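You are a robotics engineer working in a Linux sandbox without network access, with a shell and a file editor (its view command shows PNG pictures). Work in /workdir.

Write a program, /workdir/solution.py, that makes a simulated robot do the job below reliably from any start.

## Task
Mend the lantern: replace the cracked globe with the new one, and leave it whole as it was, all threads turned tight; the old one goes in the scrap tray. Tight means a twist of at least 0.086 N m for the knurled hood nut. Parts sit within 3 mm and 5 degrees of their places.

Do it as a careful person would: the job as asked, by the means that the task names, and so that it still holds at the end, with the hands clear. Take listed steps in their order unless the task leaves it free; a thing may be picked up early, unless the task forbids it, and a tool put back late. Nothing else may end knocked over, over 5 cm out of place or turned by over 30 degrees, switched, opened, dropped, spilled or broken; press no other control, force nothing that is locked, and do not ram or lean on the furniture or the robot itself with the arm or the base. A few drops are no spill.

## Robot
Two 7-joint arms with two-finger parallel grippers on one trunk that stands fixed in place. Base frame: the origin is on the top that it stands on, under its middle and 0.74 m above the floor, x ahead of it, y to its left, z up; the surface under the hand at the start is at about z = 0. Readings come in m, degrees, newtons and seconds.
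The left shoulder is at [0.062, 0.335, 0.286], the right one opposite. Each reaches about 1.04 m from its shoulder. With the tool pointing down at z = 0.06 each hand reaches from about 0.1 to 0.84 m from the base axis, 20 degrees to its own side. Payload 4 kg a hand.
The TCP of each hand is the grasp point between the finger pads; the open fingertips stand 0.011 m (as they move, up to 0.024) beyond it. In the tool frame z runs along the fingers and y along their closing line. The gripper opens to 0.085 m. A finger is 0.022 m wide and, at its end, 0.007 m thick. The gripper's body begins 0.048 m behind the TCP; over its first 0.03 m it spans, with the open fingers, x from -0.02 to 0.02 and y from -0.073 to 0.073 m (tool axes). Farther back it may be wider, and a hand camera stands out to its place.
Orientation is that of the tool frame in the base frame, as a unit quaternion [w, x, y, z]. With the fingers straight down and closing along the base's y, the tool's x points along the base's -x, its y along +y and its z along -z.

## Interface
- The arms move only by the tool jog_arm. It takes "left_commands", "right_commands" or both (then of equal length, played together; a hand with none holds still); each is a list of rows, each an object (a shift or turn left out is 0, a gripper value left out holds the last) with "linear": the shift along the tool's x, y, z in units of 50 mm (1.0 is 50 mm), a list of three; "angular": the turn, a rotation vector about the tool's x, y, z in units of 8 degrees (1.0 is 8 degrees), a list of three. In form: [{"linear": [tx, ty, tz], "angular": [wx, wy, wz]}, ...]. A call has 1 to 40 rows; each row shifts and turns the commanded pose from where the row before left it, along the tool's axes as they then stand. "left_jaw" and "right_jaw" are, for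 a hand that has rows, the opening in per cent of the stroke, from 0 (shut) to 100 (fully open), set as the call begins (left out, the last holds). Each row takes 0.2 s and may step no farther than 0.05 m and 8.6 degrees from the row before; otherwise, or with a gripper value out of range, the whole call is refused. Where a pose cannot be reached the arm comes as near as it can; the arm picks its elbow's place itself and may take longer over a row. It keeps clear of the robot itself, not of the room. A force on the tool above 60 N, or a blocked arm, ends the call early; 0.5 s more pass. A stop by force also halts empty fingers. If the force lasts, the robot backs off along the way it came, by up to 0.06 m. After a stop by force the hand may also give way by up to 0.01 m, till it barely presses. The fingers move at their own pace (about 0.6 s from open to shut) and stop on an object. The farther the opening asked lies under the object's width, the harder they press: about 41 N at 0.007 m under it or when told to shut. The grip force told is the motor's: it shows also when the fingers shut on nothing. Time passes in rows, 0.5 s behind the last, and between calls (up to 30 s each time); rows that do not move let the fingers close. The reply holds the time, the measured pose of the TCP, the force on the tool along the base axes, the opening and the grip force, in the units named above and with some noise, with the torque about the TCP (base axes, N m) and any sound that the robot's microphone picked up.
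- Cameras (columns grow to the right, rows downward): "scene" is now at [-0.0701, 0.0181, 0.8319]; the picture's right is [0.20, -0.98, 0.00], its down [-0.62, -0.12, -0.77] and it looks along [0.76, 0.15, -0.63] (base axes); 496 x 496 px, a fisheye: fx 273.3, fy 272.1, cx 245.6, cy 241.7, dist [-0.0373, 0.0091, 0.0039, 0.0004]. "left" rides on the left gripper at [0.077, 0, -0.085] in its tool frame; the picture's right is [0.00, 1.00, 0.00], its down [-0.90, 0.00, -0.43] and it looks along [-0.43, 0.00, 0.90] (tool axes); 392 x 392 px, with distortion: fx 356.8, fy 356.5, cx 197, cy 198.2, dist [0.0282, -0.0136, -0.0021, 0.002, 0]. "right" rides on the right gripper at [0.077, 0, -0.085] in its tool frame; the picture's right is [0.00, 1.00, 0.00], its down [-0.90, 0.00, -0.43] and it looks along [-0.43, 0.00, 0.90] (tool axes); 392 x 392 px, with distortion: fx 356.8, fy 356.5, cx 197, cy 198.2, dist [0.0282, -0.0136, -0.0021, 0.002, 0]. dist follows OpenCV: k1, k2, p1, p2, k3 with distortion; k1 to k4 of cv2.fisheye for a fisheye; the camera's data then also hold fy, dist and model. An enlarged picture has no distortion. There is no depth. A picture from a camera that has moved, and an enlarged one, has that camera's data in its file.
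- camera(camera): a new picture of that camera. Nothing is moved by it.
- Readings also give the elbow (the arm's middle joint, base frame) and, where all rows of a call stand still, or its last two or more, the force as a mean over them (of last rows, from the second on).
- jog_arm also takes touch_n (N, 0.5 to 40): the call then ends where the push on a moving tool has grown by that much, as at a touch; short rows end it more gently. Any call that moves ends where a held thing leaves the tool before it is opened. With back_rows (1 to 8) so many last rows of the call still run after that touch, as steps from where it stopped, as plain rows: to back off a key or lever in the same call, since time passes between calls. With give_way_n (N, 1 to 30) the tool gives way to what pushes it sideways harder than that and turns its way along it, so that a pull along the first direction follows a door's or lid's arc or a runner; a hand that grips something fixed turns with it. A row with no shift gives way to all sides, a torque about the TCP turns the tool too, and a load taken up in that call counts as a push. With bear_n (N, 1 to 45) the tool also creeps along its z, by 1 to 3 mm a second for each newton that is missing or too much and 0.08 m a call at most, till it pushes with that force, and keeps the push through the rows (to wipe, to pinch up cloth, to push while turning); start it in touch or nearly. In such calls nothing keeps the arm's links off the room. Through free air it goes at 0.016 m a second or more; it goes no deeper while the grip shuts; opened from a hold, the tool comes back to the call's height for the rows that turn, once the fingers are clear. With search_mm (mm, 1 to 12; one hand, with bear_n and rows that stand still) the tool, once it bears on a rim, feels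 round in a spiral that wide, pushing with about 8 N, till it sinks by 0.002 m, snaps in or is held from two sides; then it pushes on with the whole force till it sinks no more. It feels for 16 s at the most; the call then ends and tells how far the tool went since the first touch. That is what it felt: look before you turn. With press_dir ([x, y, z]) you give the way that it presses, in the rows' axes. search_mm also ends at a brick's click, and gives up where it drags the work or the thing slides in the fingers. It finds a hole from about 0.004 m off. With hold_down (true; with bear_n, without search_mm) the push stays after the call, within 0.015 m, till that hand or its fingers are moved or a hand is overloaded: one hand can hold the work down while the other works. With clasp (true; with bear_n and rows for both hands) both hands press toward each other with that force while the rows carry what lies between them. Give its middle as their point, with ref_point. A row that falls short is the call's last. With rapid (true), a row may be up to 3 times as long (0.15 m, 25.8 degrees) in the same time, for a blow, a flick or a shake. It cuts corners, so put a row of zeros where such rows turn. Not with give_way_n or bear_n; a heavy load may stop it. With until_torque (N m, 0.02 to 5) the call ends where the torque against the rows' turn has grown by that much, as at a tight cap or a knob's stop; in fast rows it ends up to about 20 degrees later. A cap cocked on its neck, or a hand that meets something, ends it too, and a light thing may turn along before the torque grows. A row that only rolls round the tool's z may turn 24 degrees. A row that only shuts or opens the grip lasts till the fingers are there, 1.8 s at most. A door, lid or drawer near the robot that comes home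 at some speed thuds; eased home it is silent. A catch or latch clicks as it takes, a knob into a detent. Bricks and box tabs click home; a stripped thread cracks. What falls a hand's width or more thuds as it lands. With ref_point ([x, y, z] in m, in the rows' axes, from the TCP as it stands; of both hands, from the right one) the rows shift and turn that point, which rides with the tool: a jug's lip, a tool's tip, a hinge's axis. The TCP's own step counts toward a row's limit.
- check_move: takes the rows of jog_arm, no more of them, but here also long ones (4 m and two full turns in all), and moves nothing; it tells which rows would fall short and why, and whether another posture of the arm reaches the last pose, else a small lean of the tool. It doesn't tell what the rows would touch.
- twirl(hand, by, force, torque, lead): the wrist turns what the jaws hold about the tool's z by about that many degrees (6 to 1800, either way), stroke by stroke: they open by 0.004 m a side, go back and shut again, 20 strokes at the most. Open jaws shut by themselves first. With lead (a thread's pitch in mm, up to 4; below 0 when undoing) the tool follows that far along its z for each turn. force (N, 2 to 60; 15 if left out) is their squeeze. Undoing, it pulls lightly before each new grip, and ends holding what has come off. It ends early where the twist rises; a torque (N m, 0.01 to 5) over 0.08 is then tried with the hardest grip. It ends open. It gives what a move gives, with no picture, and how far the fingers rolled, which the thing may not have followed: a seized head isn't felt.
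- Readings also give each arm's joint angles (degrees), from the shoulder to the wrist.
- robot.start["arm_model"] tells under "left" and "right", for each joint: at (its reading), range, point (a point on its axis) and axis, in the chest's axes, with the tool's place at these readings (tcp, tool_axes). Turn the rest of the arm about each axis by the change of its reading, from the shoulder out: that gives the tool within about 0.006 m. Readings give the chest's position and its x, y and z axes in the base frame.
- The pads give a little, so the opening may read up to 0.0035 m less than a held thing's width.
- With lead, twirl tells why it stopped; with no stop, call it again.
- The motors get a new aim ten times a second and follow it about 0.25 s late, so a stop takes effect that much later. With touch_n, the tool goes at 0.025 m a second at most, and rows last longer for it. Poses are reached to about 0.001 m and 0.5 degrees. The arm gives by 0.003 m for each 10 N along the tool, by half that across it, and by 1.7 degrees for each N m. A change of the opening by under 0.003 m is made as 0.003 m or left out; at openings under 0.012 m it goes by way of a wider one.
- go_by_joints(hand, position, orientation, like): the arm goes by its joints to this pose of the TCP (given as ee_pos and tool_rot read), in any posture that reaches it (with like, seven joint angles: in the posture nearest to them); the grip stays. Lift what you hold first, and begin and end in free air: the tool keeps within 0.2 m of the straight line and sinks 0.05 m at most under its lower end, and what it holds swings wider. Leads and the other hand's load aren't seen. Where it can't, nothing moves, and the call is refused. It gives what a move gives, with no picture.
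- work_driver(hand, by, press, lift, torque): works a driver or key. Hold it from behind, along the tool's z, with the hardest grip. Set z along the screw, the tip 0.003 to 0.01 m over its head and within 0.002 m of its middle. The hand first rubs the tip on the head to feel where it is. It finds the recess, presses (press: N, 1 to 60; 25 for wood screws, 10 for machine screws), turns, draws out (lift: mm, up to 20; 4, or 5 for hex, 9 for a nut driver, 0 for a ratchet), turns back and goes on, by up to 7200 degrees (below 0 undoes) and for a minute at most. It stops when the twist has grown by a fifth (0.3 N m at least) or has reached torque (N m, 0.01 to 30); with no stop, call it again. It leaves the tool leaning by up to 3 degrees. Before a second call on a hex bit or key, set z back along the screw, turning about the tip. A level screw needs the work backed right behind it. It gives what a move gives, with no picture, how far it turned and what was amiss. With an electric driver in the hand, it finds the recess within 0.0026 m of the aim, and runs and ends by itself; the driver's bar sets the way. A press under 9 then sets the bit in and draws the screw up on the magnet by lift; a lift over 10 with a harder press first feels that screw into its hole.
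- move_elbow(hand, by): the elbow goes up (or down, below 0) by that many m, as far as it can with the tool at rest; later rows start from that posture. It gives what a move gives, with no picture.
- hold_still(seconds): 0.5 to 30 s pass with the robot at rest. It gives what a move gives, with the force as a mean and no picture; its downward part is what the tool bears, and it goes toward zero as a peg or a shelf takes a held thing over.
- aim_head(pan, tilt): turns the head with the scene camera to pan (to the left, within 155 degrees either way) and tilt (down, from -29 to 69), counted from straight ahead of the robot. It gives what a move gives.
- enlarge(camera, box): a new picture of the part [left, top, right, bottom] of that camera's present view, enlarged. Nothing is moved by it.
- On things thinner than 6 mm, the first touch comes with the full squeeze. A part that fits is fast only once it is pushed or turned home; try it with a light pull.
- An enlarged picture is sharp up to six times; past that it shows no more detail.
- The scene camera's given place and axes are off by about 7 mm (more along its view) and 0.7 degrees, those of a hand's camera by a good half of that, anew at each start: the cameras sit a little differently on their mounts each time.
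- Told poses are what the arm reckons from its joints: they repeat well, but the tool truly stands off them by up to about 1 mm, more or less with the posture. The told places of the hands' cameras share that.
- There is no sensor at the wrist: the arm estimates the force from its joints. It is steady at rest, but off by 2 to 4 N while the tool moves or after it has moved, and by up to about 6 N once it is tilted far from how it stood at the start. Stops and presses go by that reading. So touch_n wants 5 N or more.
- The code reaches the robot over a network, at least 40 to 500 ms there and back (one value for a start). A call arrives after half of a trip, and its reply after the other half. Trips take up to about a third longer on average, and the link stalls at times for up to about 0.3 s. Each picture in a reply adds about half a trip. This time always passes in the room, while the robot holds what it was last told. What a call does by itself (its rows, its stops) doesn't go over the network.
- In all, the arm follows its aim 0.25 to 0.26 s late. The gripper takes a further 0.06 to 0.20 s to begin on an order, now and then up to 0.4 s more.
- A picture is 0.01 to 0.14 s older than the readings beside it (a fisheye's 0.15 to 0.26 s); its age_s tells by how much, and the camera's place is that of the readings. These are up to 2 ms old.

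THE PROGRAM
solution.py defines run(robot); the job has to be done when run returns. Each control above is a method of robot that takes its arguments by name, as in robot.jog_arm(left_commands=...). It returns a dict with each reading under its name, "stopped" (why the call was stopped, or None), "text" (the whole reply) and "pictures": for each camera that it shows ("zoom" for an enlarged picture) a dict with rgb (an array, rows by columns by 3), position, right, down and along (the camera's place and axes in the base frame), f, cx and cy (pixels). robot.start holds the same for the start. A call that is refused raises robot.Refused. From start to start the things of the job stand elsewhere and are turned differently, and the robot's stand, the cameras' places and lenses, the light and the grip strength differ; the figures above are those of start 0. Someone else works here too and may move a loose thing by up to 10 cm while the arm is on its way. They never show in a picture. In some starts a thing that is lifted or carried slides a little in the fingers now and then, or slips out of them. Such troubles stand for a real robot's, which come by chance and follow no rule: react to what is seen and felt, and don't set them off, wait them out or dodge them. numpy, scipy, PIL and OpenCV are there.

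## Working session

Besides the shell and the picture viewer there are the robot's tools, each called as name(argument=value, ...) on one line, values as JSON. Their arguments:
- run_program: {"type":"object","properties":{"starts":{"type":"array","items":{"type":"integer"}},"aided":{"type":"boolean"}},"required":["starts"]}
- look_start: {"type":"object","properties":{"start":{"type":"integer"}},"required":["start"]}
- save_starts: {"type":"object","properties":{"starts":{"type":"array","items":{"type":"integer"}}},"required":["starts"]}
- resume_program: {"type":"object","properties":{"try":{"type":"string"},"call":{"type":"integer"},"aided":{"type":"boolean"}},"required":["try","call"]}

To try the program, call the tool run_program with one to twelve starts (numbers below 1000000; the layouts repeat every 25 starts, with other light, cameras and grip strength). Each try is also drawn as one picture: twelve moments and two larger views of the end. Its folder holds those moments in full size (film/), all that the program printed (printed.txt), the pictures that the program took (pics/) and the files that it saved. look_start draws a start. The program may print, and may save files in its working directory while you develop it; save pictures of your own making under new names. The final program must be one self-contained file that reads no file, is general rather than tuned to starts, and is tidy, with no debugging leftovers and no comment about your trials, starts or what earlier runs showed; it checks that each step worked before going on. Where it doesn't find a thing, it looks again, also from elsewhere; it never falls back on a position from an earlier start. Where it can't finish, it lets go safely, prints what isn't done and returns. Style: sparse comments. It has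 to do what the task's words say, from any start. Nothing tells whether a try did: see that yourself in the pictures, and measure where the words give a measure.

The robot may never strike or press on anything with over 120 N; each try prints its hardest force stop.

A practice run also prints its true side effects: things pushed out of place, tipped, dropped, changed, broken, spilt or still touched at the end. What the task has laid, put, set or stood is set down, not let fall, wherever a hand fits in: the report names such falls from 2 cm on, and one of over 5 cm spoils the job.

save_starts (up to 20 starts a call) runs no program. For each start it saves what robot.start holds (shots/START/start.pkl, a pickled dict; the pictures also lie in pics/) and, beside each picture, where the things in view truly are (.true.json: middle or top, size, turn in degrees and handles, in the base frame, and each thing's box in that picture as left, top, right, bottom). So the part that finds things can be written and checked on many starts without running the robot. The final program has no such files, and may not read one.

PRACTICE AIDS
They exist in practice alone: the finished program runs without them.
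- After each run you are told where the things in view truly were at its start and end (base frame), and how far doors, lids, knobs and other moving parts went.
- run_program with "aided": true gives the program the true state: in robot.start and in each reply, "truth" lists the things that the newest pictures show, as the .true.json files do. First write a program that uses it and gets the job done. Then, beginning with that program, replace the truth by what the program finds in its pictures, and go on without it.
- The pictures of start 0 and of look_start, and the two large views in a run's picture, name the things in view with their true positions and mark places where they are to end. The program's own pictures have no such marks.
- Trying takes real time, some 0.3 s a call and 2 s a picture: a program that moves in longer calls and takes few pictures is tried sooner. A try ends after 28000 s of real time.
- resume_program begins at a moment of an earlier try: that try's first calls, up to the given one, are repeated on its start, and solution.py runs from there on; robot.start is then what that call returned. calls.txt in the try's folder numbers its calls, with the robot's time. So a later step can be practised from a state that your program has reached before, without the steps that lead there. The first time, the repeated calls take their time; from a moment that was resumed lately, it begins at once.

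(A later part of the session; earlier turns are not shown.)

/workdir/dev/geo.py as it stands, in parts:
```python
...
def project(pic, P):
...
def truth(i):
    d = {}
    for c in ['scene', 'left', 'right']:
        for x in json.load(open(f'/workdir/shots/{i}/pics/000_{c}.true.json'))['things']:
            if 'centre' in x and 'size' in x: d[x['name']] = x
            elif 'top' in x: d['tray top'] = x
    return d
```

View /workdir/pics/m.png

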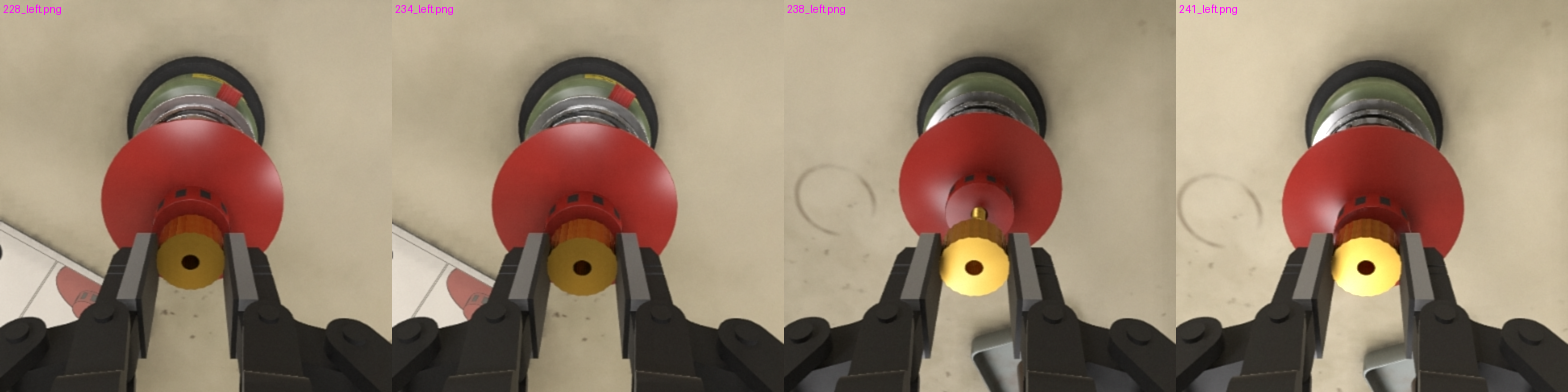

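```bash
cd /workdir; cat > dev/v2.py <<'EOF'
import pickle, numpy as np, cv2
from PIL import Image
S=pickle.load(open('dev/shots013.pkl','rb'))
S+= [s for s in pickle.load(open('runs/011_start0/shots.pkl','rb')) if s['tag'] in ('bare',)][:1]
ims=[]
for s in S:
    im=s['pic']['rgb'].copy(); im=cv2.resize(im,(392,392)); cv2.putText(im,s['tag'],(5,15),0,0.5,(255,0,255),1); ims.append(im)
while len(ims)%4: ims.append(ims[0]*0)
Image.fromarray(np.vstack([np.hstack(ims[i:i+4]) for i in range(0,len(ims),4)])).save('pics/m.png')
EOF
python3 dev/v2.py; python3 - <<'EOF'
import sys; sys.path.insert(0,'/workdir/dev')
from geo import *
sizes={}
for i in range(25):
    t=truth(i)
    for k,v in t.items():
        if 'size' in v: sizes.setdefault(k,set()).add(tuple(v['size']))
    f=lambda k:(' %5.2f %5.2f'%tuple(t[k]['centre'][:2])+(' %4d'%t[k]['yaw'] if k in('lantern leaflet','scrap tray') else '')) if k in t else '   ?'
    print(i,'L',f('lantern hood'),'| N',f('new globe'),'| T',f('scrap tray'),'| F',f('lantern leaflet'))
print(sizes)
EOF
```

```text
0 L   0.40  0.04 | N   0.41  0.28 | T   0.36 -0.27  -90 | F    ?
1 L   0.24  0.01 | N   0.19  0.37 | T   0.26 -0.37  -90 | F   0.50 -0.17  -95
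2 L   0.42  0.05 | N   0.25 -0.09 | T    ? | F   0.56  0.31    5
3 L   0.47  0.01 | N   0.62  0.10 | T    ? | F   0.57 -0.25  179
4 L   0.31  0.05 | N   0.31  0.23 | T   0.36 -0.27  -90 | F   0.59 -0.12 -108
5 L   0.67  0.13 | N   0.66 -0.02 | T   0.18 -0.01 -180 | F   0.51 -0.25  177
6 L   0.30  0.16 | N   0.24  0.31 | T    ? | F   0.51 -0.06 -132
7 L   0.56  0.00 | N   0.90 -0.10 | T   0.18 -0.01 -180 | F   0.48 -0.24 -171
8 L   0.68  0.06 | N   0.88  0.07 | T    ? | F   0.50 -0.28  164
9 L   0.36  0.13 | N   0.30  0.27 | T   0.36 -0.27  -90 | F   0.60  0.10 -104
10 L   0.50  0.06 | N   0.89  0.01 | T    ? | F   0.53 -0.19 -174
11 L   0.23  0.30 | N   0.22  0.01 | T    ? | F   0.58 -0.04  -86
12 L   0.68  0.14 | N   0.93 -0.04 | T    ? | F   0.51 -0.27  178
13 L   0.22  0.03 | N   0.26  0.36 | T    ? | F   0.52 -0.09  -88
14 L   0.24  0.06 | N   0.26  0.31 | T   0.31 -0.32  -90 | F   0.56  0.04 -104
15 L   0.33  0.29 | N   0.24  0.06 | T    ? | F   0.66  0.03  -87
16 L   0.18  0.17 | N   0.34  0.35 | T    ? | F   0.63 -0.13 -100
17 L   0.24  0.06 | N   0.30  0.26 | T   0.36 -0.27  -90 | F   0.61 -0.07  -73
18 L   0.29  0.24 | N   0.40  0.36 | T   0.36 -0.27  -90 | F   0.64 -0.10  -89
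19 L   0.48  0.13 | N   0.80 -0.05 | T   0.23 -0.01 -180 | F   0.37 -0.27 -174
20 L   0.52 -0.06 | N   0.48  0.13 | T    ? | F   0.51 -0.25  179
21 L   0.39 -0.09 | N   0.07  0.13 | T    ? | F   0.42  0.31   -5
22 L   0.68 -0.12 | N   0.86 -0.11 | T   0.52  0.06   25 | F   0.34 -0.18  171
23 L   0.38 -0.13 | N   0.18 -0.03 | T   0.72  0.01    0 | F   0.37  0.18   -4
24 L   0.26  0.07 | N   0.22  0.34 | T   0.31 -0.32  -90 | F   0.57 -0.15  -86
{'lantern burner': {(0.112, 0.112, 0.177)}, 'new globe': {(0.051, 0.051, 0.065)}, 'globe guard': {(0.061, 0.061, 0.068)}, 'lantern hood': {(0.087, 0.087, 0.027)}, 'knurled hood nut': {(0.027, 0.027, 0.013)}, 'cracked globe': {(0.051, 0.051, 0.065)}, 'tray top': {(0.136, 0.106)}, 'scrap tray': {(0.15, 0.12, 0.025)}, 'lantern leaflet': {(0.42, 0.193, 0.265)}, 'starch caddy': {(0.1, 0.09, 0.09)}}
```

View /workdir/pics/m.png

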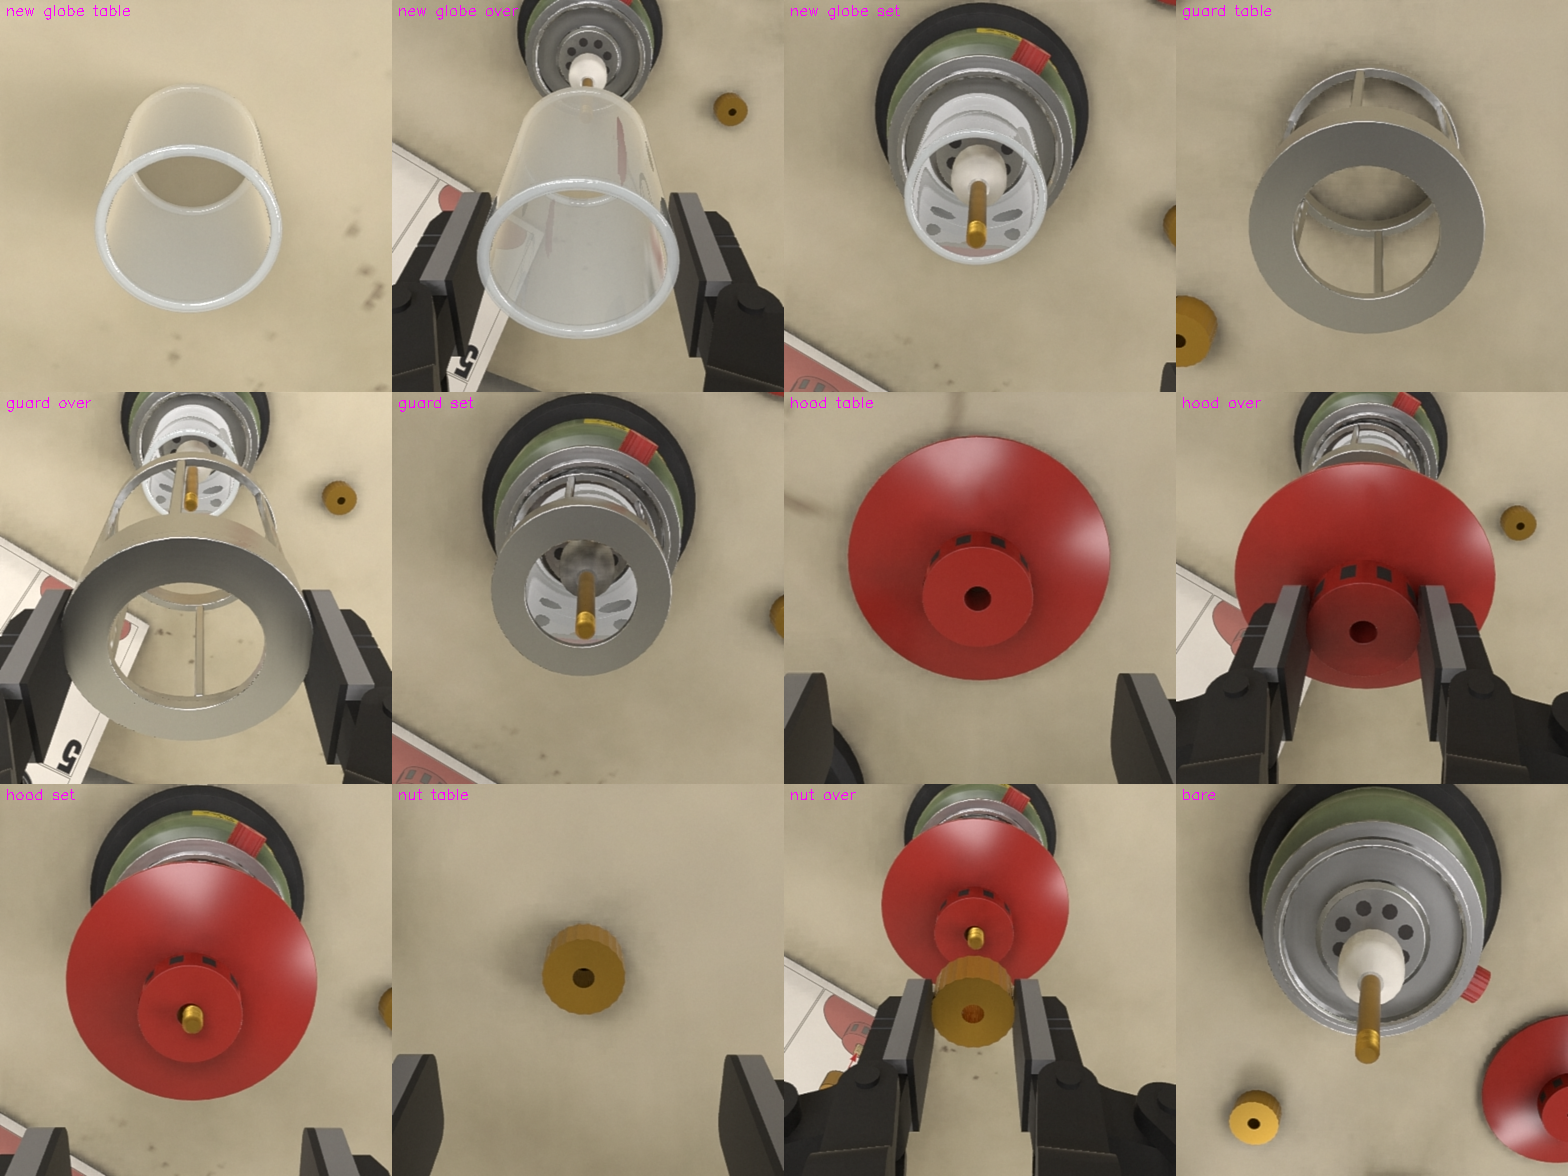

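```bash
cd /workdir; cat > solution.py <<'EOF'
import numpy as np, pickle
from scipy.spatial.transform import Rotation as Rot
SIDE = {'left': 1, 'right': -1}
def tool(turn, lean=0):
    return Rot.from_euler('ZY', [turn, -lean], degrees=True).as_matrix() @ np.diag([1., -1, -1])
def posture(h, inward, j2, j4, j6):
    a = np.radians(np.cumsum([j2, j4, j6])); L = np.array([0.4208, 0.3143, 0.3095])
    az = -SIDE[h] * inward; r = L @ np.sin(a)
    p = np.array([0.062 + r * np.cos(np.radians(az)), 0.335 * SIDE[h] + r * np.sin(np.radians(az)), 0.286 + L @ np.cos(a)])
    q = Rot.from_matrix(tool(az, 180 - j2 - j4 - j6)).as_quat()
    return dict(hand=h, position=list(p), orientation=list(q[[3, 0, 1, 2]]), like=[inward, j2, 0, j4, 0, j6, 0])
def run(robot):
    for h in SIDE:
        try:
            o = robot.go_by_joints(**posture(h, 12, -5, 35, 100))
            print(o['time'], np.round(o[h + '_joint angles']).astype(int).tolist(), o['stopped'])
        except robot.Refused as e:
            print(e)
    robot.aim_head(pan=0, tilt=60)
    pics = []; tr = {}
    for box in ([38, 58, 258, 278], [238, 58, 458, 278], [38, 218, 258, 438], [238, 218, 458, 438], None):
        o = robot.enlarge(camera='scene', box=box) if box else robot.camera(camera='scene')
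        pics.append(o['pictures']['zoom' if box else 'scene'])
        for t in o['truth']:
            if 'centre' in t and 'size' in t: tr[t['name']] = t
    pickle.dump(dict(pics=pics, truth=tr), open('survey.pkl', 'wb'))
EOF
```

```text
(no output)
```

run_program(starts=[0,21,22], aided=true)

```text
start 0: the program ran to its end; ended at 19 s after 8 calls; force stops 0; side effects: none; picture: runs/015_start0/film.png
truly, at the start (base frame, m): lantern burner middle [0.404, 0.038, 0.089], turned -91.0 degrees; new globe middle [0.413, 0.283, 0.033], turned 56.0 degrees; globe guard middle [0.404, 0.038, 0.11], turned -91.0 degrees; lantern hood middle [0.404, 0.038, 0.155], turned -91.0 degrees; knurled hood nut middle [0.404, 0.038, 0.175], turned -91.0 degrees; cracked globe middle [0.404, 0.038, 0.109], turned -91.0 degrees; scrap tray top [0.36, -0.27, 0.004], turned -90.0 degrees; scrap tray middle [0.36, -0.27, 0.013], turned -90.0 degrees
truly, at the end (base frame, m): lantern burner middle [0.404, 0.038, 0.089], turned -91.0 degrees; new globe middle [0.413, 0.283, 0.033], turned 56.0 degrees; globe guard middle [0.404, 0.038, 0.11], turned -91.0 degrees; lantern hood middle [0.404, 0.038, 0.155], turned -91.0 degrees; knurled hood nut middle [0.404, 0.038, 0.175], turned -91.0 degrees; cracked globe middle [0.404, 0.038, 0.109], turned -91.0 degrees; scrap tray top [0.36, -0.27, 0.004], turned -90.0 degrees
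8.3 [13, -5, 3, 35, -2, 100, 1] None
16.4 [16, -5, 5, 35, 0, 100, 1] None

start 21: the program ran to its end; ended at 20 s after 8 calls; force stops 0; side effects: none; picture: runs/015_start21/film.png
truly, at the start (base frame, m): lantern burner middle [0.393, -0.091, 0.089], turned 22.0 degrees; new globe middle [0.067, 0.133, 0.033], turned -51.0 degrees; globe guard middle [0.393, -0.091, 0.11], turned 22.0 degrees; lantern hood middle [0.393, -0.091, 0.155], turned 22.0 degrees; knurled hood nut middle [0.393, -0.091, 0.175], turned 22.0 degrees; cracked globe middle [0.393, -0.091, 0.109], turned 22.0 degrees; scrap tray top [0.72, 0.01, 0.004], turned 0.0 degrees; lantern leaflet middle [0.422, 0.307, 0.133], turned -5.0 degrees
truly, at the end (base frame, m): lantern burner middle [0.393, -0.091, 0.089], turned 22.0 degrees; new globe middle [0.067, 0.133, 0.033], turned -51.0 degrees; globe guard middle [0.393, -0.091, 0.11], turned 22.0 degrees; lantern hood middle [0.393, -0.091, 0.155], turned 22.0 degrees; knurled hood nut middle [0.393, -0.091, 0.175], turned 22.0 degrees; cracked globe middle [0.393, -0.091, 0.109], turned 22.0 degrees; scrap tray top [0.72, 0.01, 0.004], turned 0.0 degrees
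8.1 [15, -5, 4, 34, -1, 100, 1] None
16.0 [10, -5, 1, 35, -2, 100, 2] None

start 22: the program ran to its end; ended at 19 s after 8 calls; force stops 0; side effects: none; picture: runs/015_start22/film.png
truly, at the start (base frame, m): lantern burner middle [0.681, -0.123, 0.089], turned -158.0 degrees; new globe middle [0.858, -0.113, 0.033], turned 124.0 degrees; globe guard middle [0.681, -0.123, 0.11], turned -158.0 degrees; lantern hood middle [0.681, -0.123, 0.155], turned -158.0 degrees; knurled hood nut middle [0.681, -0.123, 0.175], turned -158.0 degrees; cracked globe middle [0.681, -0.123, 0.109], turned -158.0 degrees; scrap tray top [0.516, 0.056, 0.004], turned 25.0 degrees; lantern leaflet middle [0.338, -0.181, 0.133], turned 171.0 degrees; scrap tray middle [0.516, 0.056, 0.013], turned 25.0 degrees
truly, at the end (base frame, m): lantern burner middle [0.681, -0.123, 0.089], turned -158.0 degrees; new globe middle [0.858, -0.113, 0.033], turned 124.0 degrees; globe guard middle [0.681, -0.123, 0.11], turned -158.0 degrees; lantern hood middle [0.681, -0.123, 0.155], turned -158.0 degrees; knurled hood nut middle [0.681, -0.123, 0.175], turned -158.0 degrees; cracked globe middle [0.681, -0.123, 0.109], turned -158.0 degrees; scrap tray top [0.516, 0.056, 0.004], turned 25.0 degrees
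7.8 [12, -5, 3, 35, -2, 100, 1] None
16.4 [7, -5, -2, 35, -3, 100, 2] None
```

```bash
cd /workdir; python3 - <<'EOF'
import pickle, numpy as np, cv2
from PIL import Image
rows=[]
for s in (0,21,22):
    d=pickle.load(open(f'runs/015_start{s}/survey.pkl','rb'))
    ims=[cv2.resize(p['rgb'],(300,300),interpolation=cv2.INTER_AREA) for p in d['pics']]
    f=sorted(__import__('glob').glob(f'runs/015_start{s}/film/*'))
    ims.append(cv2.resize(np.array(Image.open(f[-1]).convert('RGB')),(380,300)))
    rows.append(np.hstack(ims))
    print([ (p['rgb'].shape, round(p['f'])) for p in d['pics']])
Image.fromarray(np.vstack(rows)).save('pics/m.png')
EOF
```

```text
[((496, 496, 3), 372), ((496, 496, 3), 363), ((496, 496, 3), 356), ((496, 496, 3), 347), ((496, 496, 3), 273)]
[((496, 496, 3), 372), ((496, 496, 3), 363), ((496, 496, 3), 356), ((496, 496, 3), 347), ((496, 496, 3), 273)]
[((496, 496, 3), 372), ((496, 496, 3), 363), ((496, 496, 3), 356), ((496, 496, 3), 347), ((496, 496, 3), 273)]
```

View /workdir/pics/m.png

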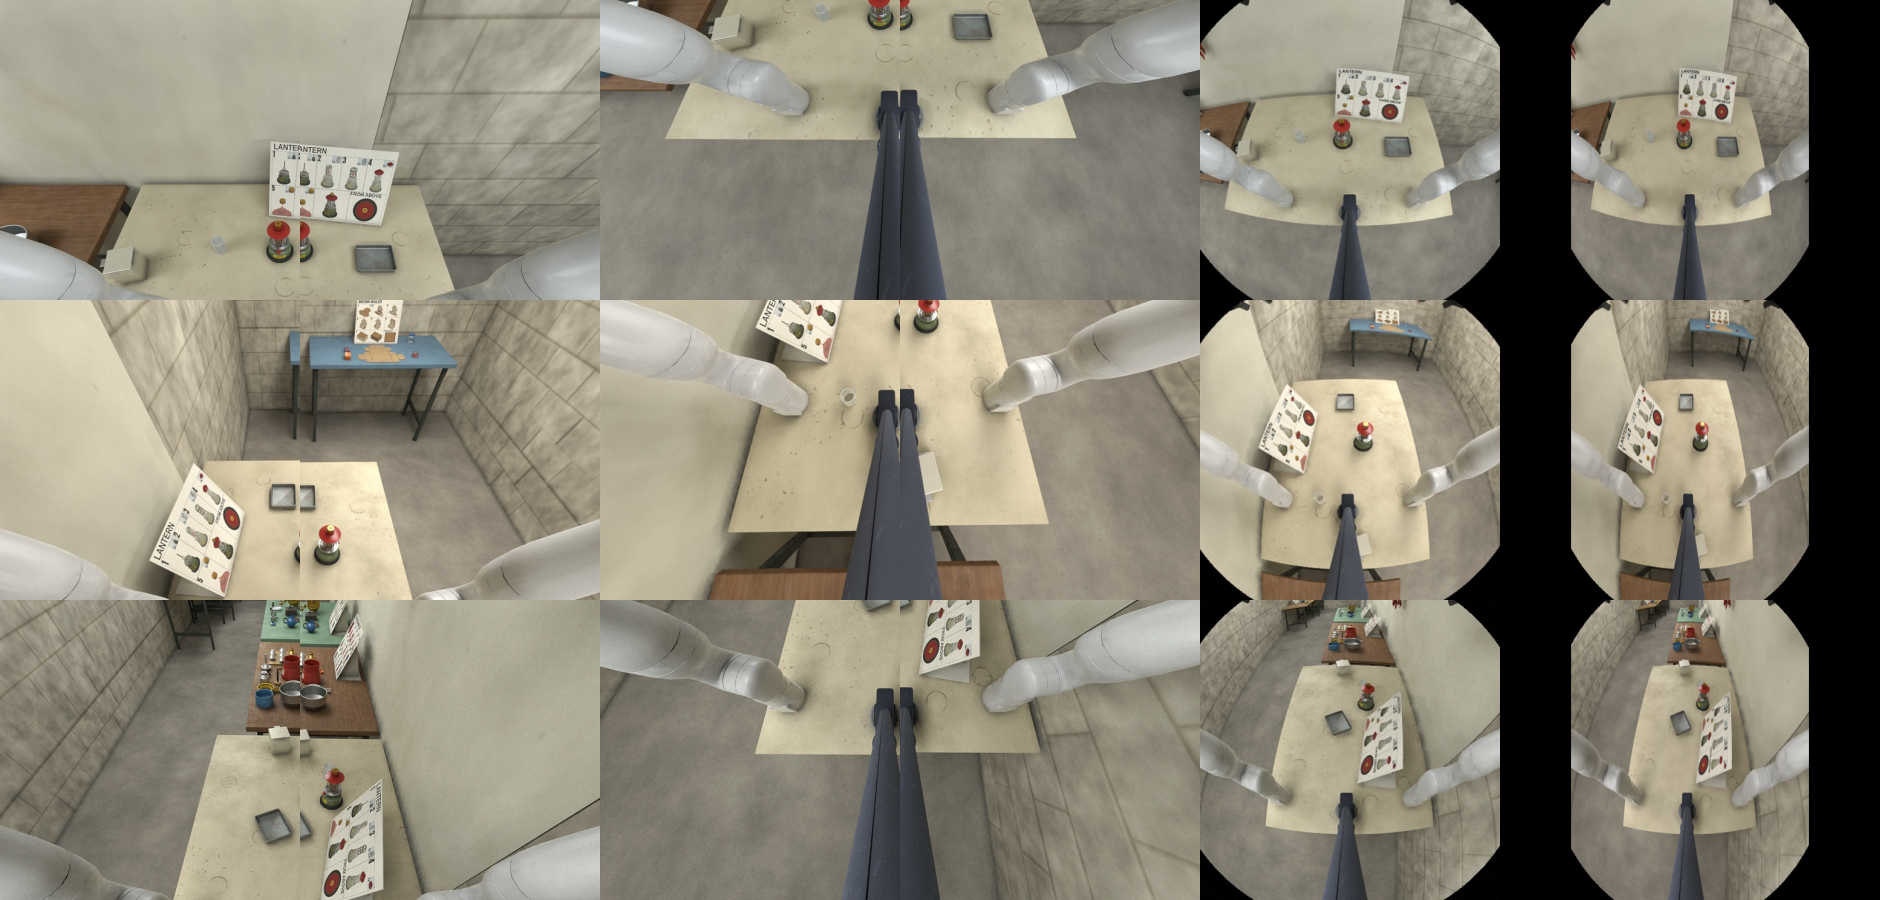

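```bash
cd /workdir; cat > dev/v3.py <<'EOF'
import sys, pickle, glob, numpy as np, cv2
sys.path.insert(0,'dev')
from geo import *
from PIL import Image
ims=[]
for s,k in ((1,0),(11,0),(6,0),(23,0),(7,0),(20,0)):
    d=pickle.load(open(f'runs/012_start{s}/survey.pkl','rb')); t=d['truth']['lantern leaflet']
    a=np.radians(t['yaw']); ex=np.array([np.cos(a),np.sin(a),0]); ey=np.array([-np.sin(a),np.cos(a),0])
    lean=np.radians(28)
    up=ey*np.sin(lean)+np.array([0,0,np.cos(lean)])
    o=np.array([*t['centre'][:2],0])-0.0965*ey
    U,V=np.meshgrid(np.arange(-0.25,0.25,0.001),np.arange(0.34,-0.04,-0.001))
    pic=d['pics'][k]
    uv=project(pic,o+U[...,None]*ex+V[...,None]*up).astype(np.float32)
    im=cv2.remap(pic['rgb'],uv[...,0],uv[...,1],1)
    cv2.rectangle(im,(40,340-297),(460,340),(255,0,255),1); ims.append(im)
Image.fromarray(np.vstack([np.hstack(ims[:3]),np.hstack(ims[3:])])).save('pics/m.png')
EOF
python3 dev/v3.py
```

```text
Traceback (most recent call last):
  File "/workdir/dev/v3.py", line 7, in <module>
    d=pickle.load(open(f'runs/012_start{s}/survey.pkl','rb')); t=d['truth']['lantern leaflet']
                                                                 ~~~~~~~~~~^^^^^^^^^^^^^^^^^^^
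KeyError: 'lantern leaflet'
```

View /workdir/pics/m.png

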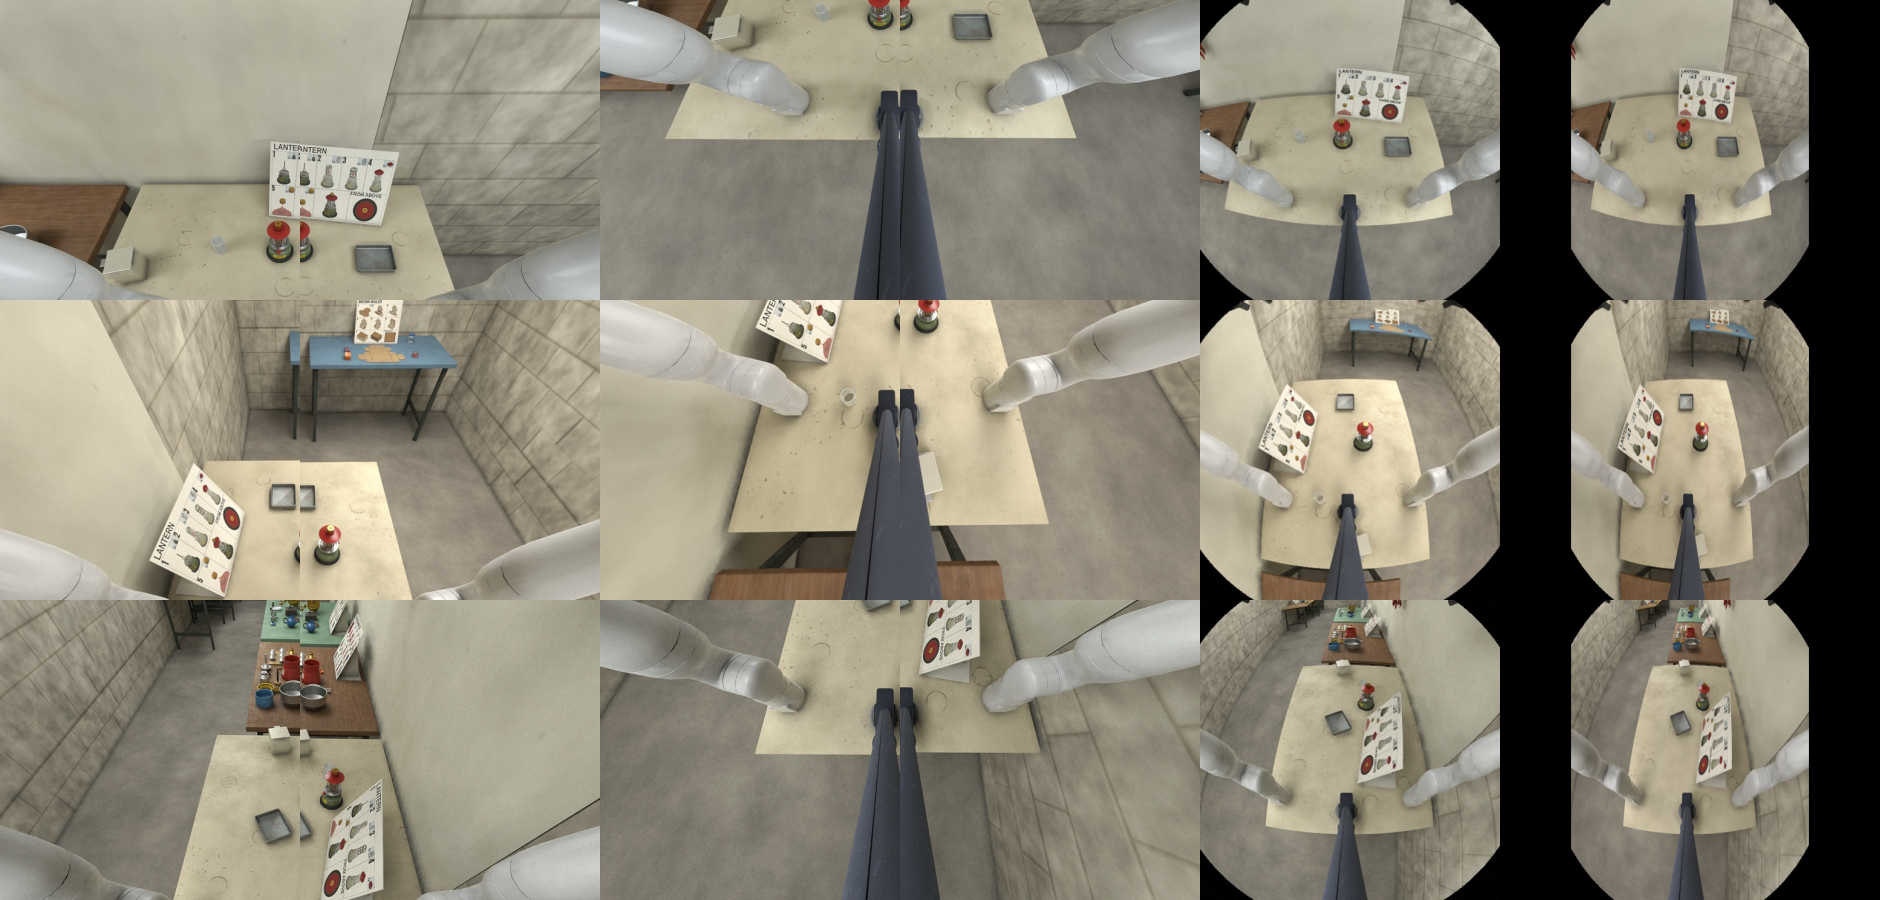

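```bash
cd /workdir; sed -i "s/t=d\['truth'\]\['lantern leaflet'\]/t=truth(s)['lantern leaflet']/" dev/v3.py; python3 dev/v3.py && echo ok
```

```text
ok
```

View /workdir/pics/m.png

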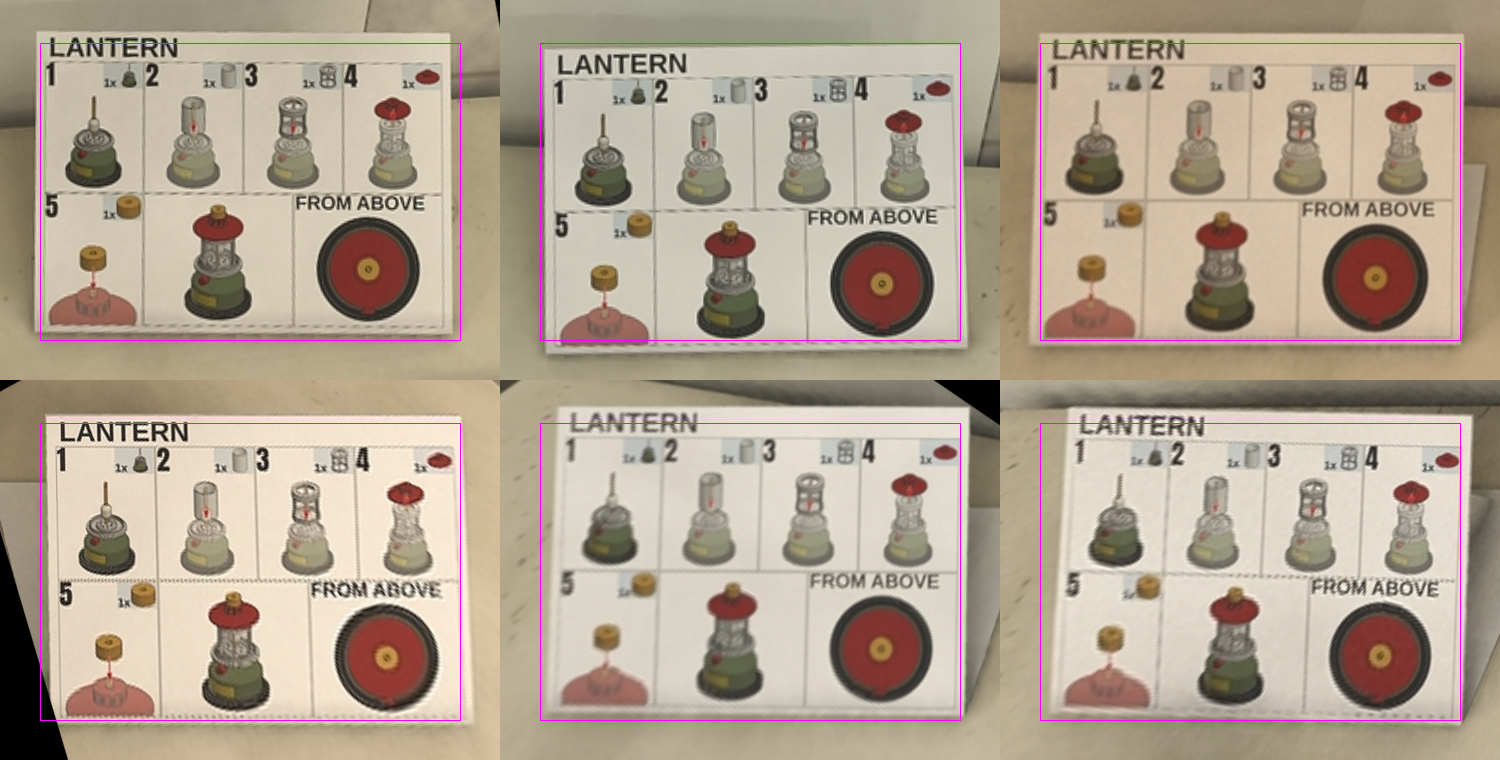

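```bash
cd /workdir; mkdir -p src; cat > src/10_geometry.py <<'EOF'
"""Mends the lantern: takes it apart, scraps the cracked globe and builds it up again round the new one."""
import itertools

import cv2
import numpy as np
from scipy.optimize import least_squares
from scipy.spatial.transform import Rotation

UP = np.array([0.0, 0.0, 1.0])
SIDE = {"left": 1, "right": -1}


class Trouble(Exception):
    """A step that cannot be finished."""


def unit(degrees):
    a = np.radians(degrees)
    return np.stack([np.cos(a), np.sin(a), np.zeros_like(a)], -1)


def at(xy, z):
    return np.array([xy[0], xy[1], z], float)


def wrap(degrees):
    return (degrees + 180) % 360 - 180


def grid(half, step):
    s = np.arange(-half, half + step / 2, step)
    return np.array([(x, y, 0.0) for x in s for y in s])


def circle(radius, z, n=8):
    return radius * unit(np.arange(n) * 360 / n) + z * UP


EOF
cat > src/20_pictures.py <<'EOF'
# ---------------------------------------------------------------- pictures

class View:
    """A picture with its camera."""

    def __init__(self, pic):
        self.pic = pic
        self.eye = np.array(pic["position"], float)
        self.axes = np.array([pic["right"], pic["down"], pic["along"]], float)
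        self.focal = np.array([pic["f"], pic.get("fy", pic["f"])])
        self.centre = np.array([pic["cx"], pic["cy"]])
        self.log = np.log(cv2.GaussianBlur(np.asarray(pic["rgb"], np.float32), (0, 0), 0.7) + 12)
        self.size = self.log.shape[1::-1]

    def pixels(self, points):
        c = (points - self.eye) @ self.axes.T
        k = self.pic.get("dist")
        if self.pic.get("model") == "fisheye":
            r = np.hypot(c[..., 0], c[..., 1]) + 1e-9
            t = np.arctan2(r, c[..., 2])
            uv = c[..., :2] * (t * np.polyval([*k[3::-1], 1], t * t) / r)[..., None]
        else:
            uv = c[..., :2] / np.maximum(c[..., 2:], 1e-4)
            if k is not None:
                u, v = uv[..., 0], uv[..., 1]
                r2 = np.minimum(u * u + v * v, 1.0)
                gain = 1 + r2 * (k[0] + r2 * (k[1] + r2 * k[4])) + 2 * (k[2] * v + k[3] * u).clip(-0.1, 0.1)
                uv = np.stack([u * gain + k[3] * r2, v * gain + k[2] * r2], -1)
        return uv * self.focal + self.centre

    def inside(self, uv, border=1):
        return np.all((uv >= border) & (uv <= np.array(self.size) - 1 - border), -1)

    def read(self, image, uv):
        uv = np.clip(uv, -9, 9999).astype(np.float32)
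        flat = uv.reshape(-1, 2)
        rows = np.resize(flat, (len(flat) // 4096 + 1, 4096, 2))
        values = cv2.remap(image, rows, None, cv2.INTER_LINEAR, borderMode=cv2.BORDER_REPLICATE)
        return values.reshape(-1, *image.shape[2:])[:len(flat)].reshape(uv.shape[:-1] + image.shape[2:])

    def sample(self, image, points):
        return self.read(image, self.pixels(points))


def blueness(log):
    return log[..., 2] - (log[..., 0] + log[..., 1]) / 2


def redness(log):
    return log[..., 0] - log[..., 1]


def brassiness(log):
    return log[..., 1] - log[..., 2]


def darkness(log):
    return -log.mean(-1)


def ramp(x, low, high):
    return np.clip((x - low) / (high - low), 0, 1).astype(np.float32)


EOF
cat > src/30_survey.py <<'EOF'
# ---------------------------------------------------------------- the room, from the head camera

TABLE_SIZE = (1.30, 0.85)
TRAY_SIZE = (0.15, 0.12)


class Frame:
    """A place on the table with a direction."""

    def __init__(self, middle, angle):
        self.middle, self.angle = at(middle, 0), angle
        self.axes = np.array([unit(angle), unit(angle + 90), UP])

    def local(self, points):
        return (points - self.middle) @ self.axes.T

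    def world(self, points):
        return np.asarray(points) @ self.axes + self.middle


def best_rectangle(value, around, reach, size, band, step, angles):
    """The rectangle that has most of value(points) just within its edge and least just outside."""
    s = np.arange(-reach, reach, step)
    plane = np.stack([*np.meshgrid(s, s), np.zeros((len(s), len(s)))], -1)
    best = (-np.inf, None)
    for angle in angles:
        points = Frame(around, angle).world(plane)
        image = value(points).astype(np.float32)
        boxes = [tuple(int(max(0, side + grow) / step / 2) * 2 + 1 for side in size) for grow in (-2 * band, 0, 2 * band)]
        sums = [cv2.boxFilter(image, -1, box, normalize=False, borderType=cv2.BORDER_CONSTANT) for box in boxes]
        areas = [np.prod(box) for box in boxes]
        score = (sums[1] - sums[0]) / (areas[1] - areas[0]) - (sums[2] - sums[1]) / (areas[2] - areas[1])
        i = np.unravel_index(score.argmax(), score.shape)
        if score[i] > best[0]:
            best = (score[i], Frame(points[i], angle))
    return best


def table_tint(view):
    """The picture's colours as measured against the table top in front of the robot."""
    return view.log - np.median(view.sample(view.log, grid(0.16, 0.01) + [0.2, 0, 0]), 0).astype(np.float32)


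def off_table(tint):
    return ramp(np.hypot(np.hypot(blueness(tint), redness(tint)), 0.2 * darkness(tint)), 0.04, 0.16)


def find_table(view):
    top = 1 - off_table(table_tint(view))

    def value(points):
        return view.sample(top, points)

    _, rough = best_rectangle(value, (0.3, 0), 1.1, TABLE_SIZE, 0.12, 0.015, range(0, 180, 3))
    return best_rectangle(value, rough.middle, 0.75, TABLE_SIZE, 0.03, 0.005, rough.angle + np.arange(-4, 4.1, 1))


EOF
cat > dev/t_table.py <<'EOF'
import sys, pickle, glob, time
exec(''.join(open(f).read() for f in sorted(glob.glob('/workdir/src/[123]*.py'))))
from PIL import Image
ims=[]
for f in sorted(glob.glob('runs/01[25]_start*/survey.pkl')):
    d=pickle.load(open(f,'rb')); v=View(d['pics'][-1]); t0=time.time()
    sc,T=find_table(v)
    print(f[5:16], round(sc,2), T.middle.round(3), T.angle, round(time.time()-t0,1))
    im=v.pic['rgb'].copy()
    c=np.array([[-.65,-.425,0],[.65,-.425,0],[.65,.425,0],[-.65,.425,0],[-.65,-.425,0]])
    P=np.concatenate([np.linspace(c[i],c[i+1],12) for i in range(4)])
    for u in v.pixels(T.world(P)): cv2.circle(im,tuple(u.round().astype(int)),1,(255,0,255),-1)
    ims.append(im[50:400,70:420])
Image.fromarray(np.vstack([np.hstack(ims[i:i+5]) for i in range(0,15,5)])).save('pics/m.png')
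EOF
python3 dev/t_table.py
```

```text
012_start1/ 0.36 [0.82  0.034 0.   ] 145.0 0.3
012_start11 0.43 [0.82  0.034 0.   ] 145.0 0.3
012_start12 0.34 [ 0.228 -0.49   0.   ] 127.0 0.3
012_start18 0.44 [ 0.798 -0.106  0.   ] 123.0 0.3
012_start2/ 0.33 [0.33  0.618 0.   ] 50.0 0.3
012_start20 0.35 [ 0.228 -0.49   0.   ] 127.0 0.3
012_start21 0.33 [0.33  0.618 0.   ] 50.0 0.3
012_start22 0.37 [ 0.251 -0.509  0.   ] 122.0 0.3
012_start23 0.38 [0.367 0.626 0.   ] 49.0 0.3
012_start5/ 0.35 [ 0.251 -0.509  0.   ] 122.0 0.3
012_start6/ 0.41 [ 0.932 -0.209  0.   ] 12.0 0.3
012_start7/ 0.33 [ 0.273 -0.507  0.   ] 126.0 0.3
015_start0/ 0.48 [0.815 0.017 0.   ] 140.0 0.3
015_start21 0.46 [0.457 0.598 0.   ] 38.0 0.2
015_start22 0.38 [ 1.104 -0.802  0.   ] 14.0 0.3
```

```bash
cd /workdir; cat > dev/t_map.py <<'EOF'
import sys, pickle, glob, time
exec(''.join(open(f).read() for f in sorted(glob.glob('/workdir/src/[123]*.py'))))
from PIL import Image
rows=[]
for f in ['runs/012_start6','runs/012_start21','runs/015_start22','runs/015_start0']:
    d=pickle.load(open(f+'/survey.pkl','rb')); v=View(d['pics'][-1]); t=table_tint(v)
    g=lambda x: np.repeat(np.clip(x*255,0,255).astype(np.uint8)[...,None],3,2)
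    rows.append(np.vstack([a[70:400,70:420] for a in [g(1-off_table(t)), g(0.5+blueness(t)*2), g(0.5+redness(t)*4)]]))
Image.fromarray(np.hstack(rows)).save('pics/m.png')
EOF
python3 dev/t_map.py
```

```text
(no output)
```

View /workdir/pics/m.png

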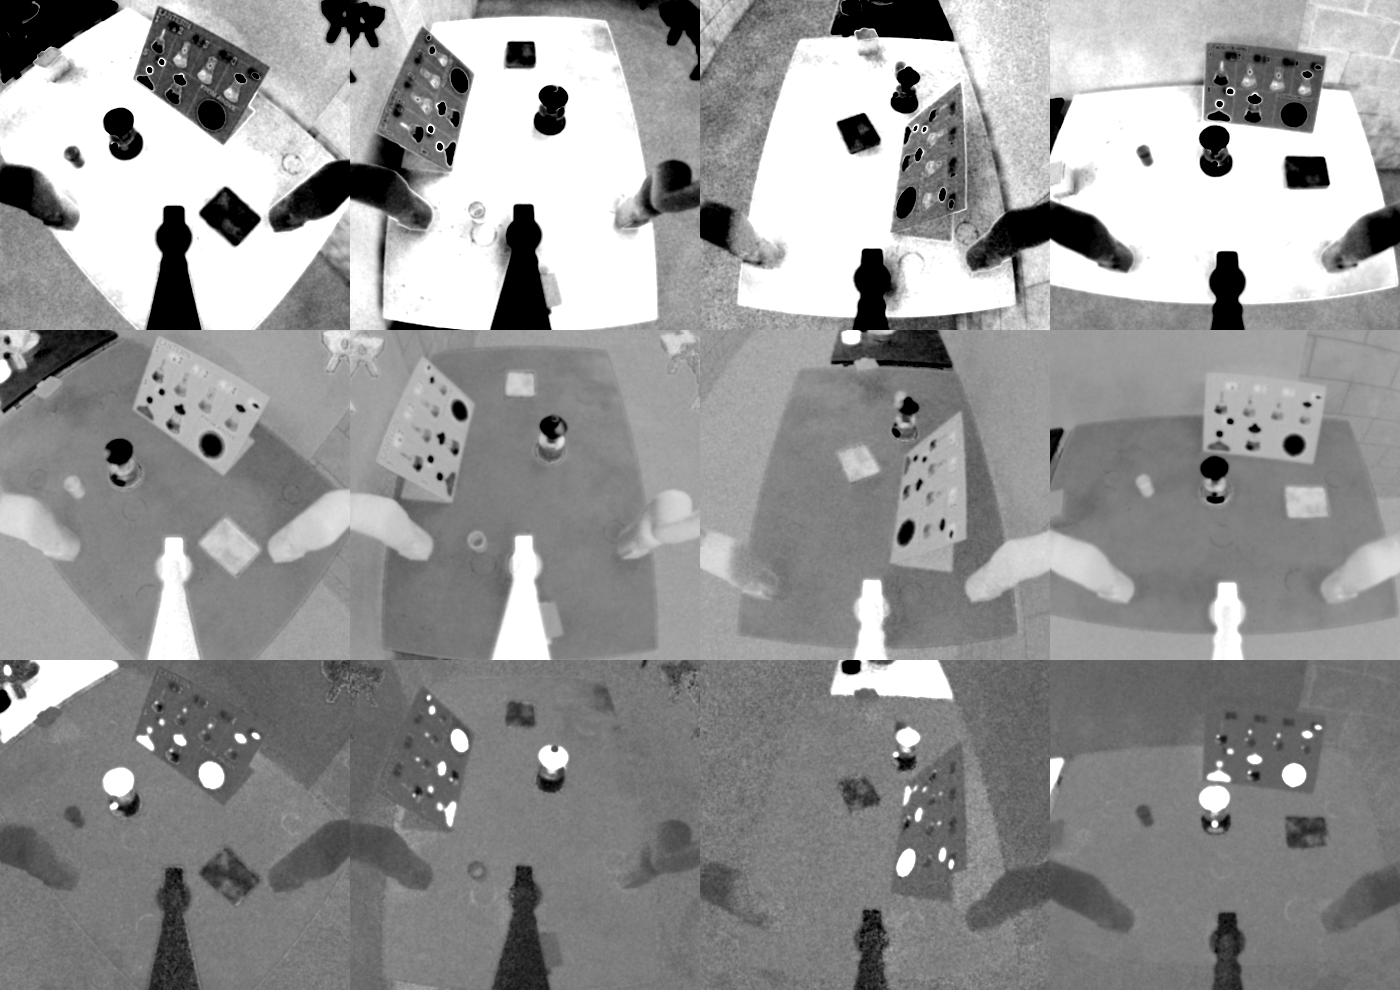

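```bash
cd /workdir; python3 - <<'EOF'
s=open('src/30_survey.py').read()
s=s.replace("borderType=cv2.BORDER_CONSTANT","borderType=cv2.BORDER_REPLICATE")
s=s.replace("ramp(np.hypot(np.hypot(blueness(tint), redness(tint)), 0.2 * darkness(tint)), 0.04, 0.16)","ramp(np.hypot(blueness(tint), 0.5 * redness(tint)), 0.02, 0.08)")
open('src/30_survey.py','w').write(s)
EOF
python3 dev/t_table.py
```

```text
012_start1/ 0.32 [ 0.27  -0.005  0.   ] 90.0 0.3
012_start11 0.35 [0.305 0.03  0.   ] 90.0 0.3
012_start12 0.4 [ 0.54 -0.02  0.  ] -1.0 0.3
012_start18 0.3 [0.38  0.095 0.   ] 90.0 0.3
012_start2/ 0.22 [-0.397  1.119  0.   ] 94.0 0.3
012_start20 0.31 [ 0.54  -0.015  0.   ] 0.0 0.3
012_start21 0.3 [0.365 0.025 0.   ] 0.0 0.3
012_start22 0.3 [0.56  0.005 0.   ] 1.0 0.3
012_start23 0.27 [0.37  0.015 0.   ] -1.0 0.3
012_start5/ 0.35 [ 0.545 -0.005  0.   ] 1.0 0.3
012_start6/ 0.19 [0.307 0.092 0.   ] 44.0 0.3
012_start7/ 0.37 [ 0.54  -0.025  0.   ] 0.0 0.3
015_start0/ 0.32 [0.365 0.075 0.   ] 90.0 0.3
015_start21 0.3 [0.365 0.025 0.   ] 0.0 0.2
015_start22 0.3 [0.555 0.01  0.   ] 1.0 0.2
```

```bash
cd /workdir; cat > dev/t_map.py <<'EOF'
import sys, pickle, glob, time
exec(''.join(open(f).read() for f in sorted(glob.glob('/workdir/src/[123]*.py'))))
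from PIL import Image
rows=[]
for f in ['runs/012_start6','runs/012_start2','runs/015_start22','runs/015_start0']:
    d=pickle.load(open(f+'/survey.pkl','rb')); v=View(d['pics'][-1]); t=table_tint(v)
    X,Y=np.meshgrid(np.arange(1.3,-0.6,-0.005),np.arange(0.9,-0.9,-0.005),indexing='ij')
    P=np.stack([X,Y,0*X],-1)
    im=np.repeat((v.sample(1-off_table(t),P)*255).astype(np.uint8)[...,None],3,2)
    sc,T=find_table(v); l=np.abs(T.local(P))
    e=np.maximum(l[...,0]-.65,l[...,1]-.425); im[abs(e)<0.003]=(255,0,0)
    rows.append(im)
Image.fromarray(np.hstack(rows)).save('pics/m.png')
EOF
python3 dev/t_map.py
```

```text
(no output)
```

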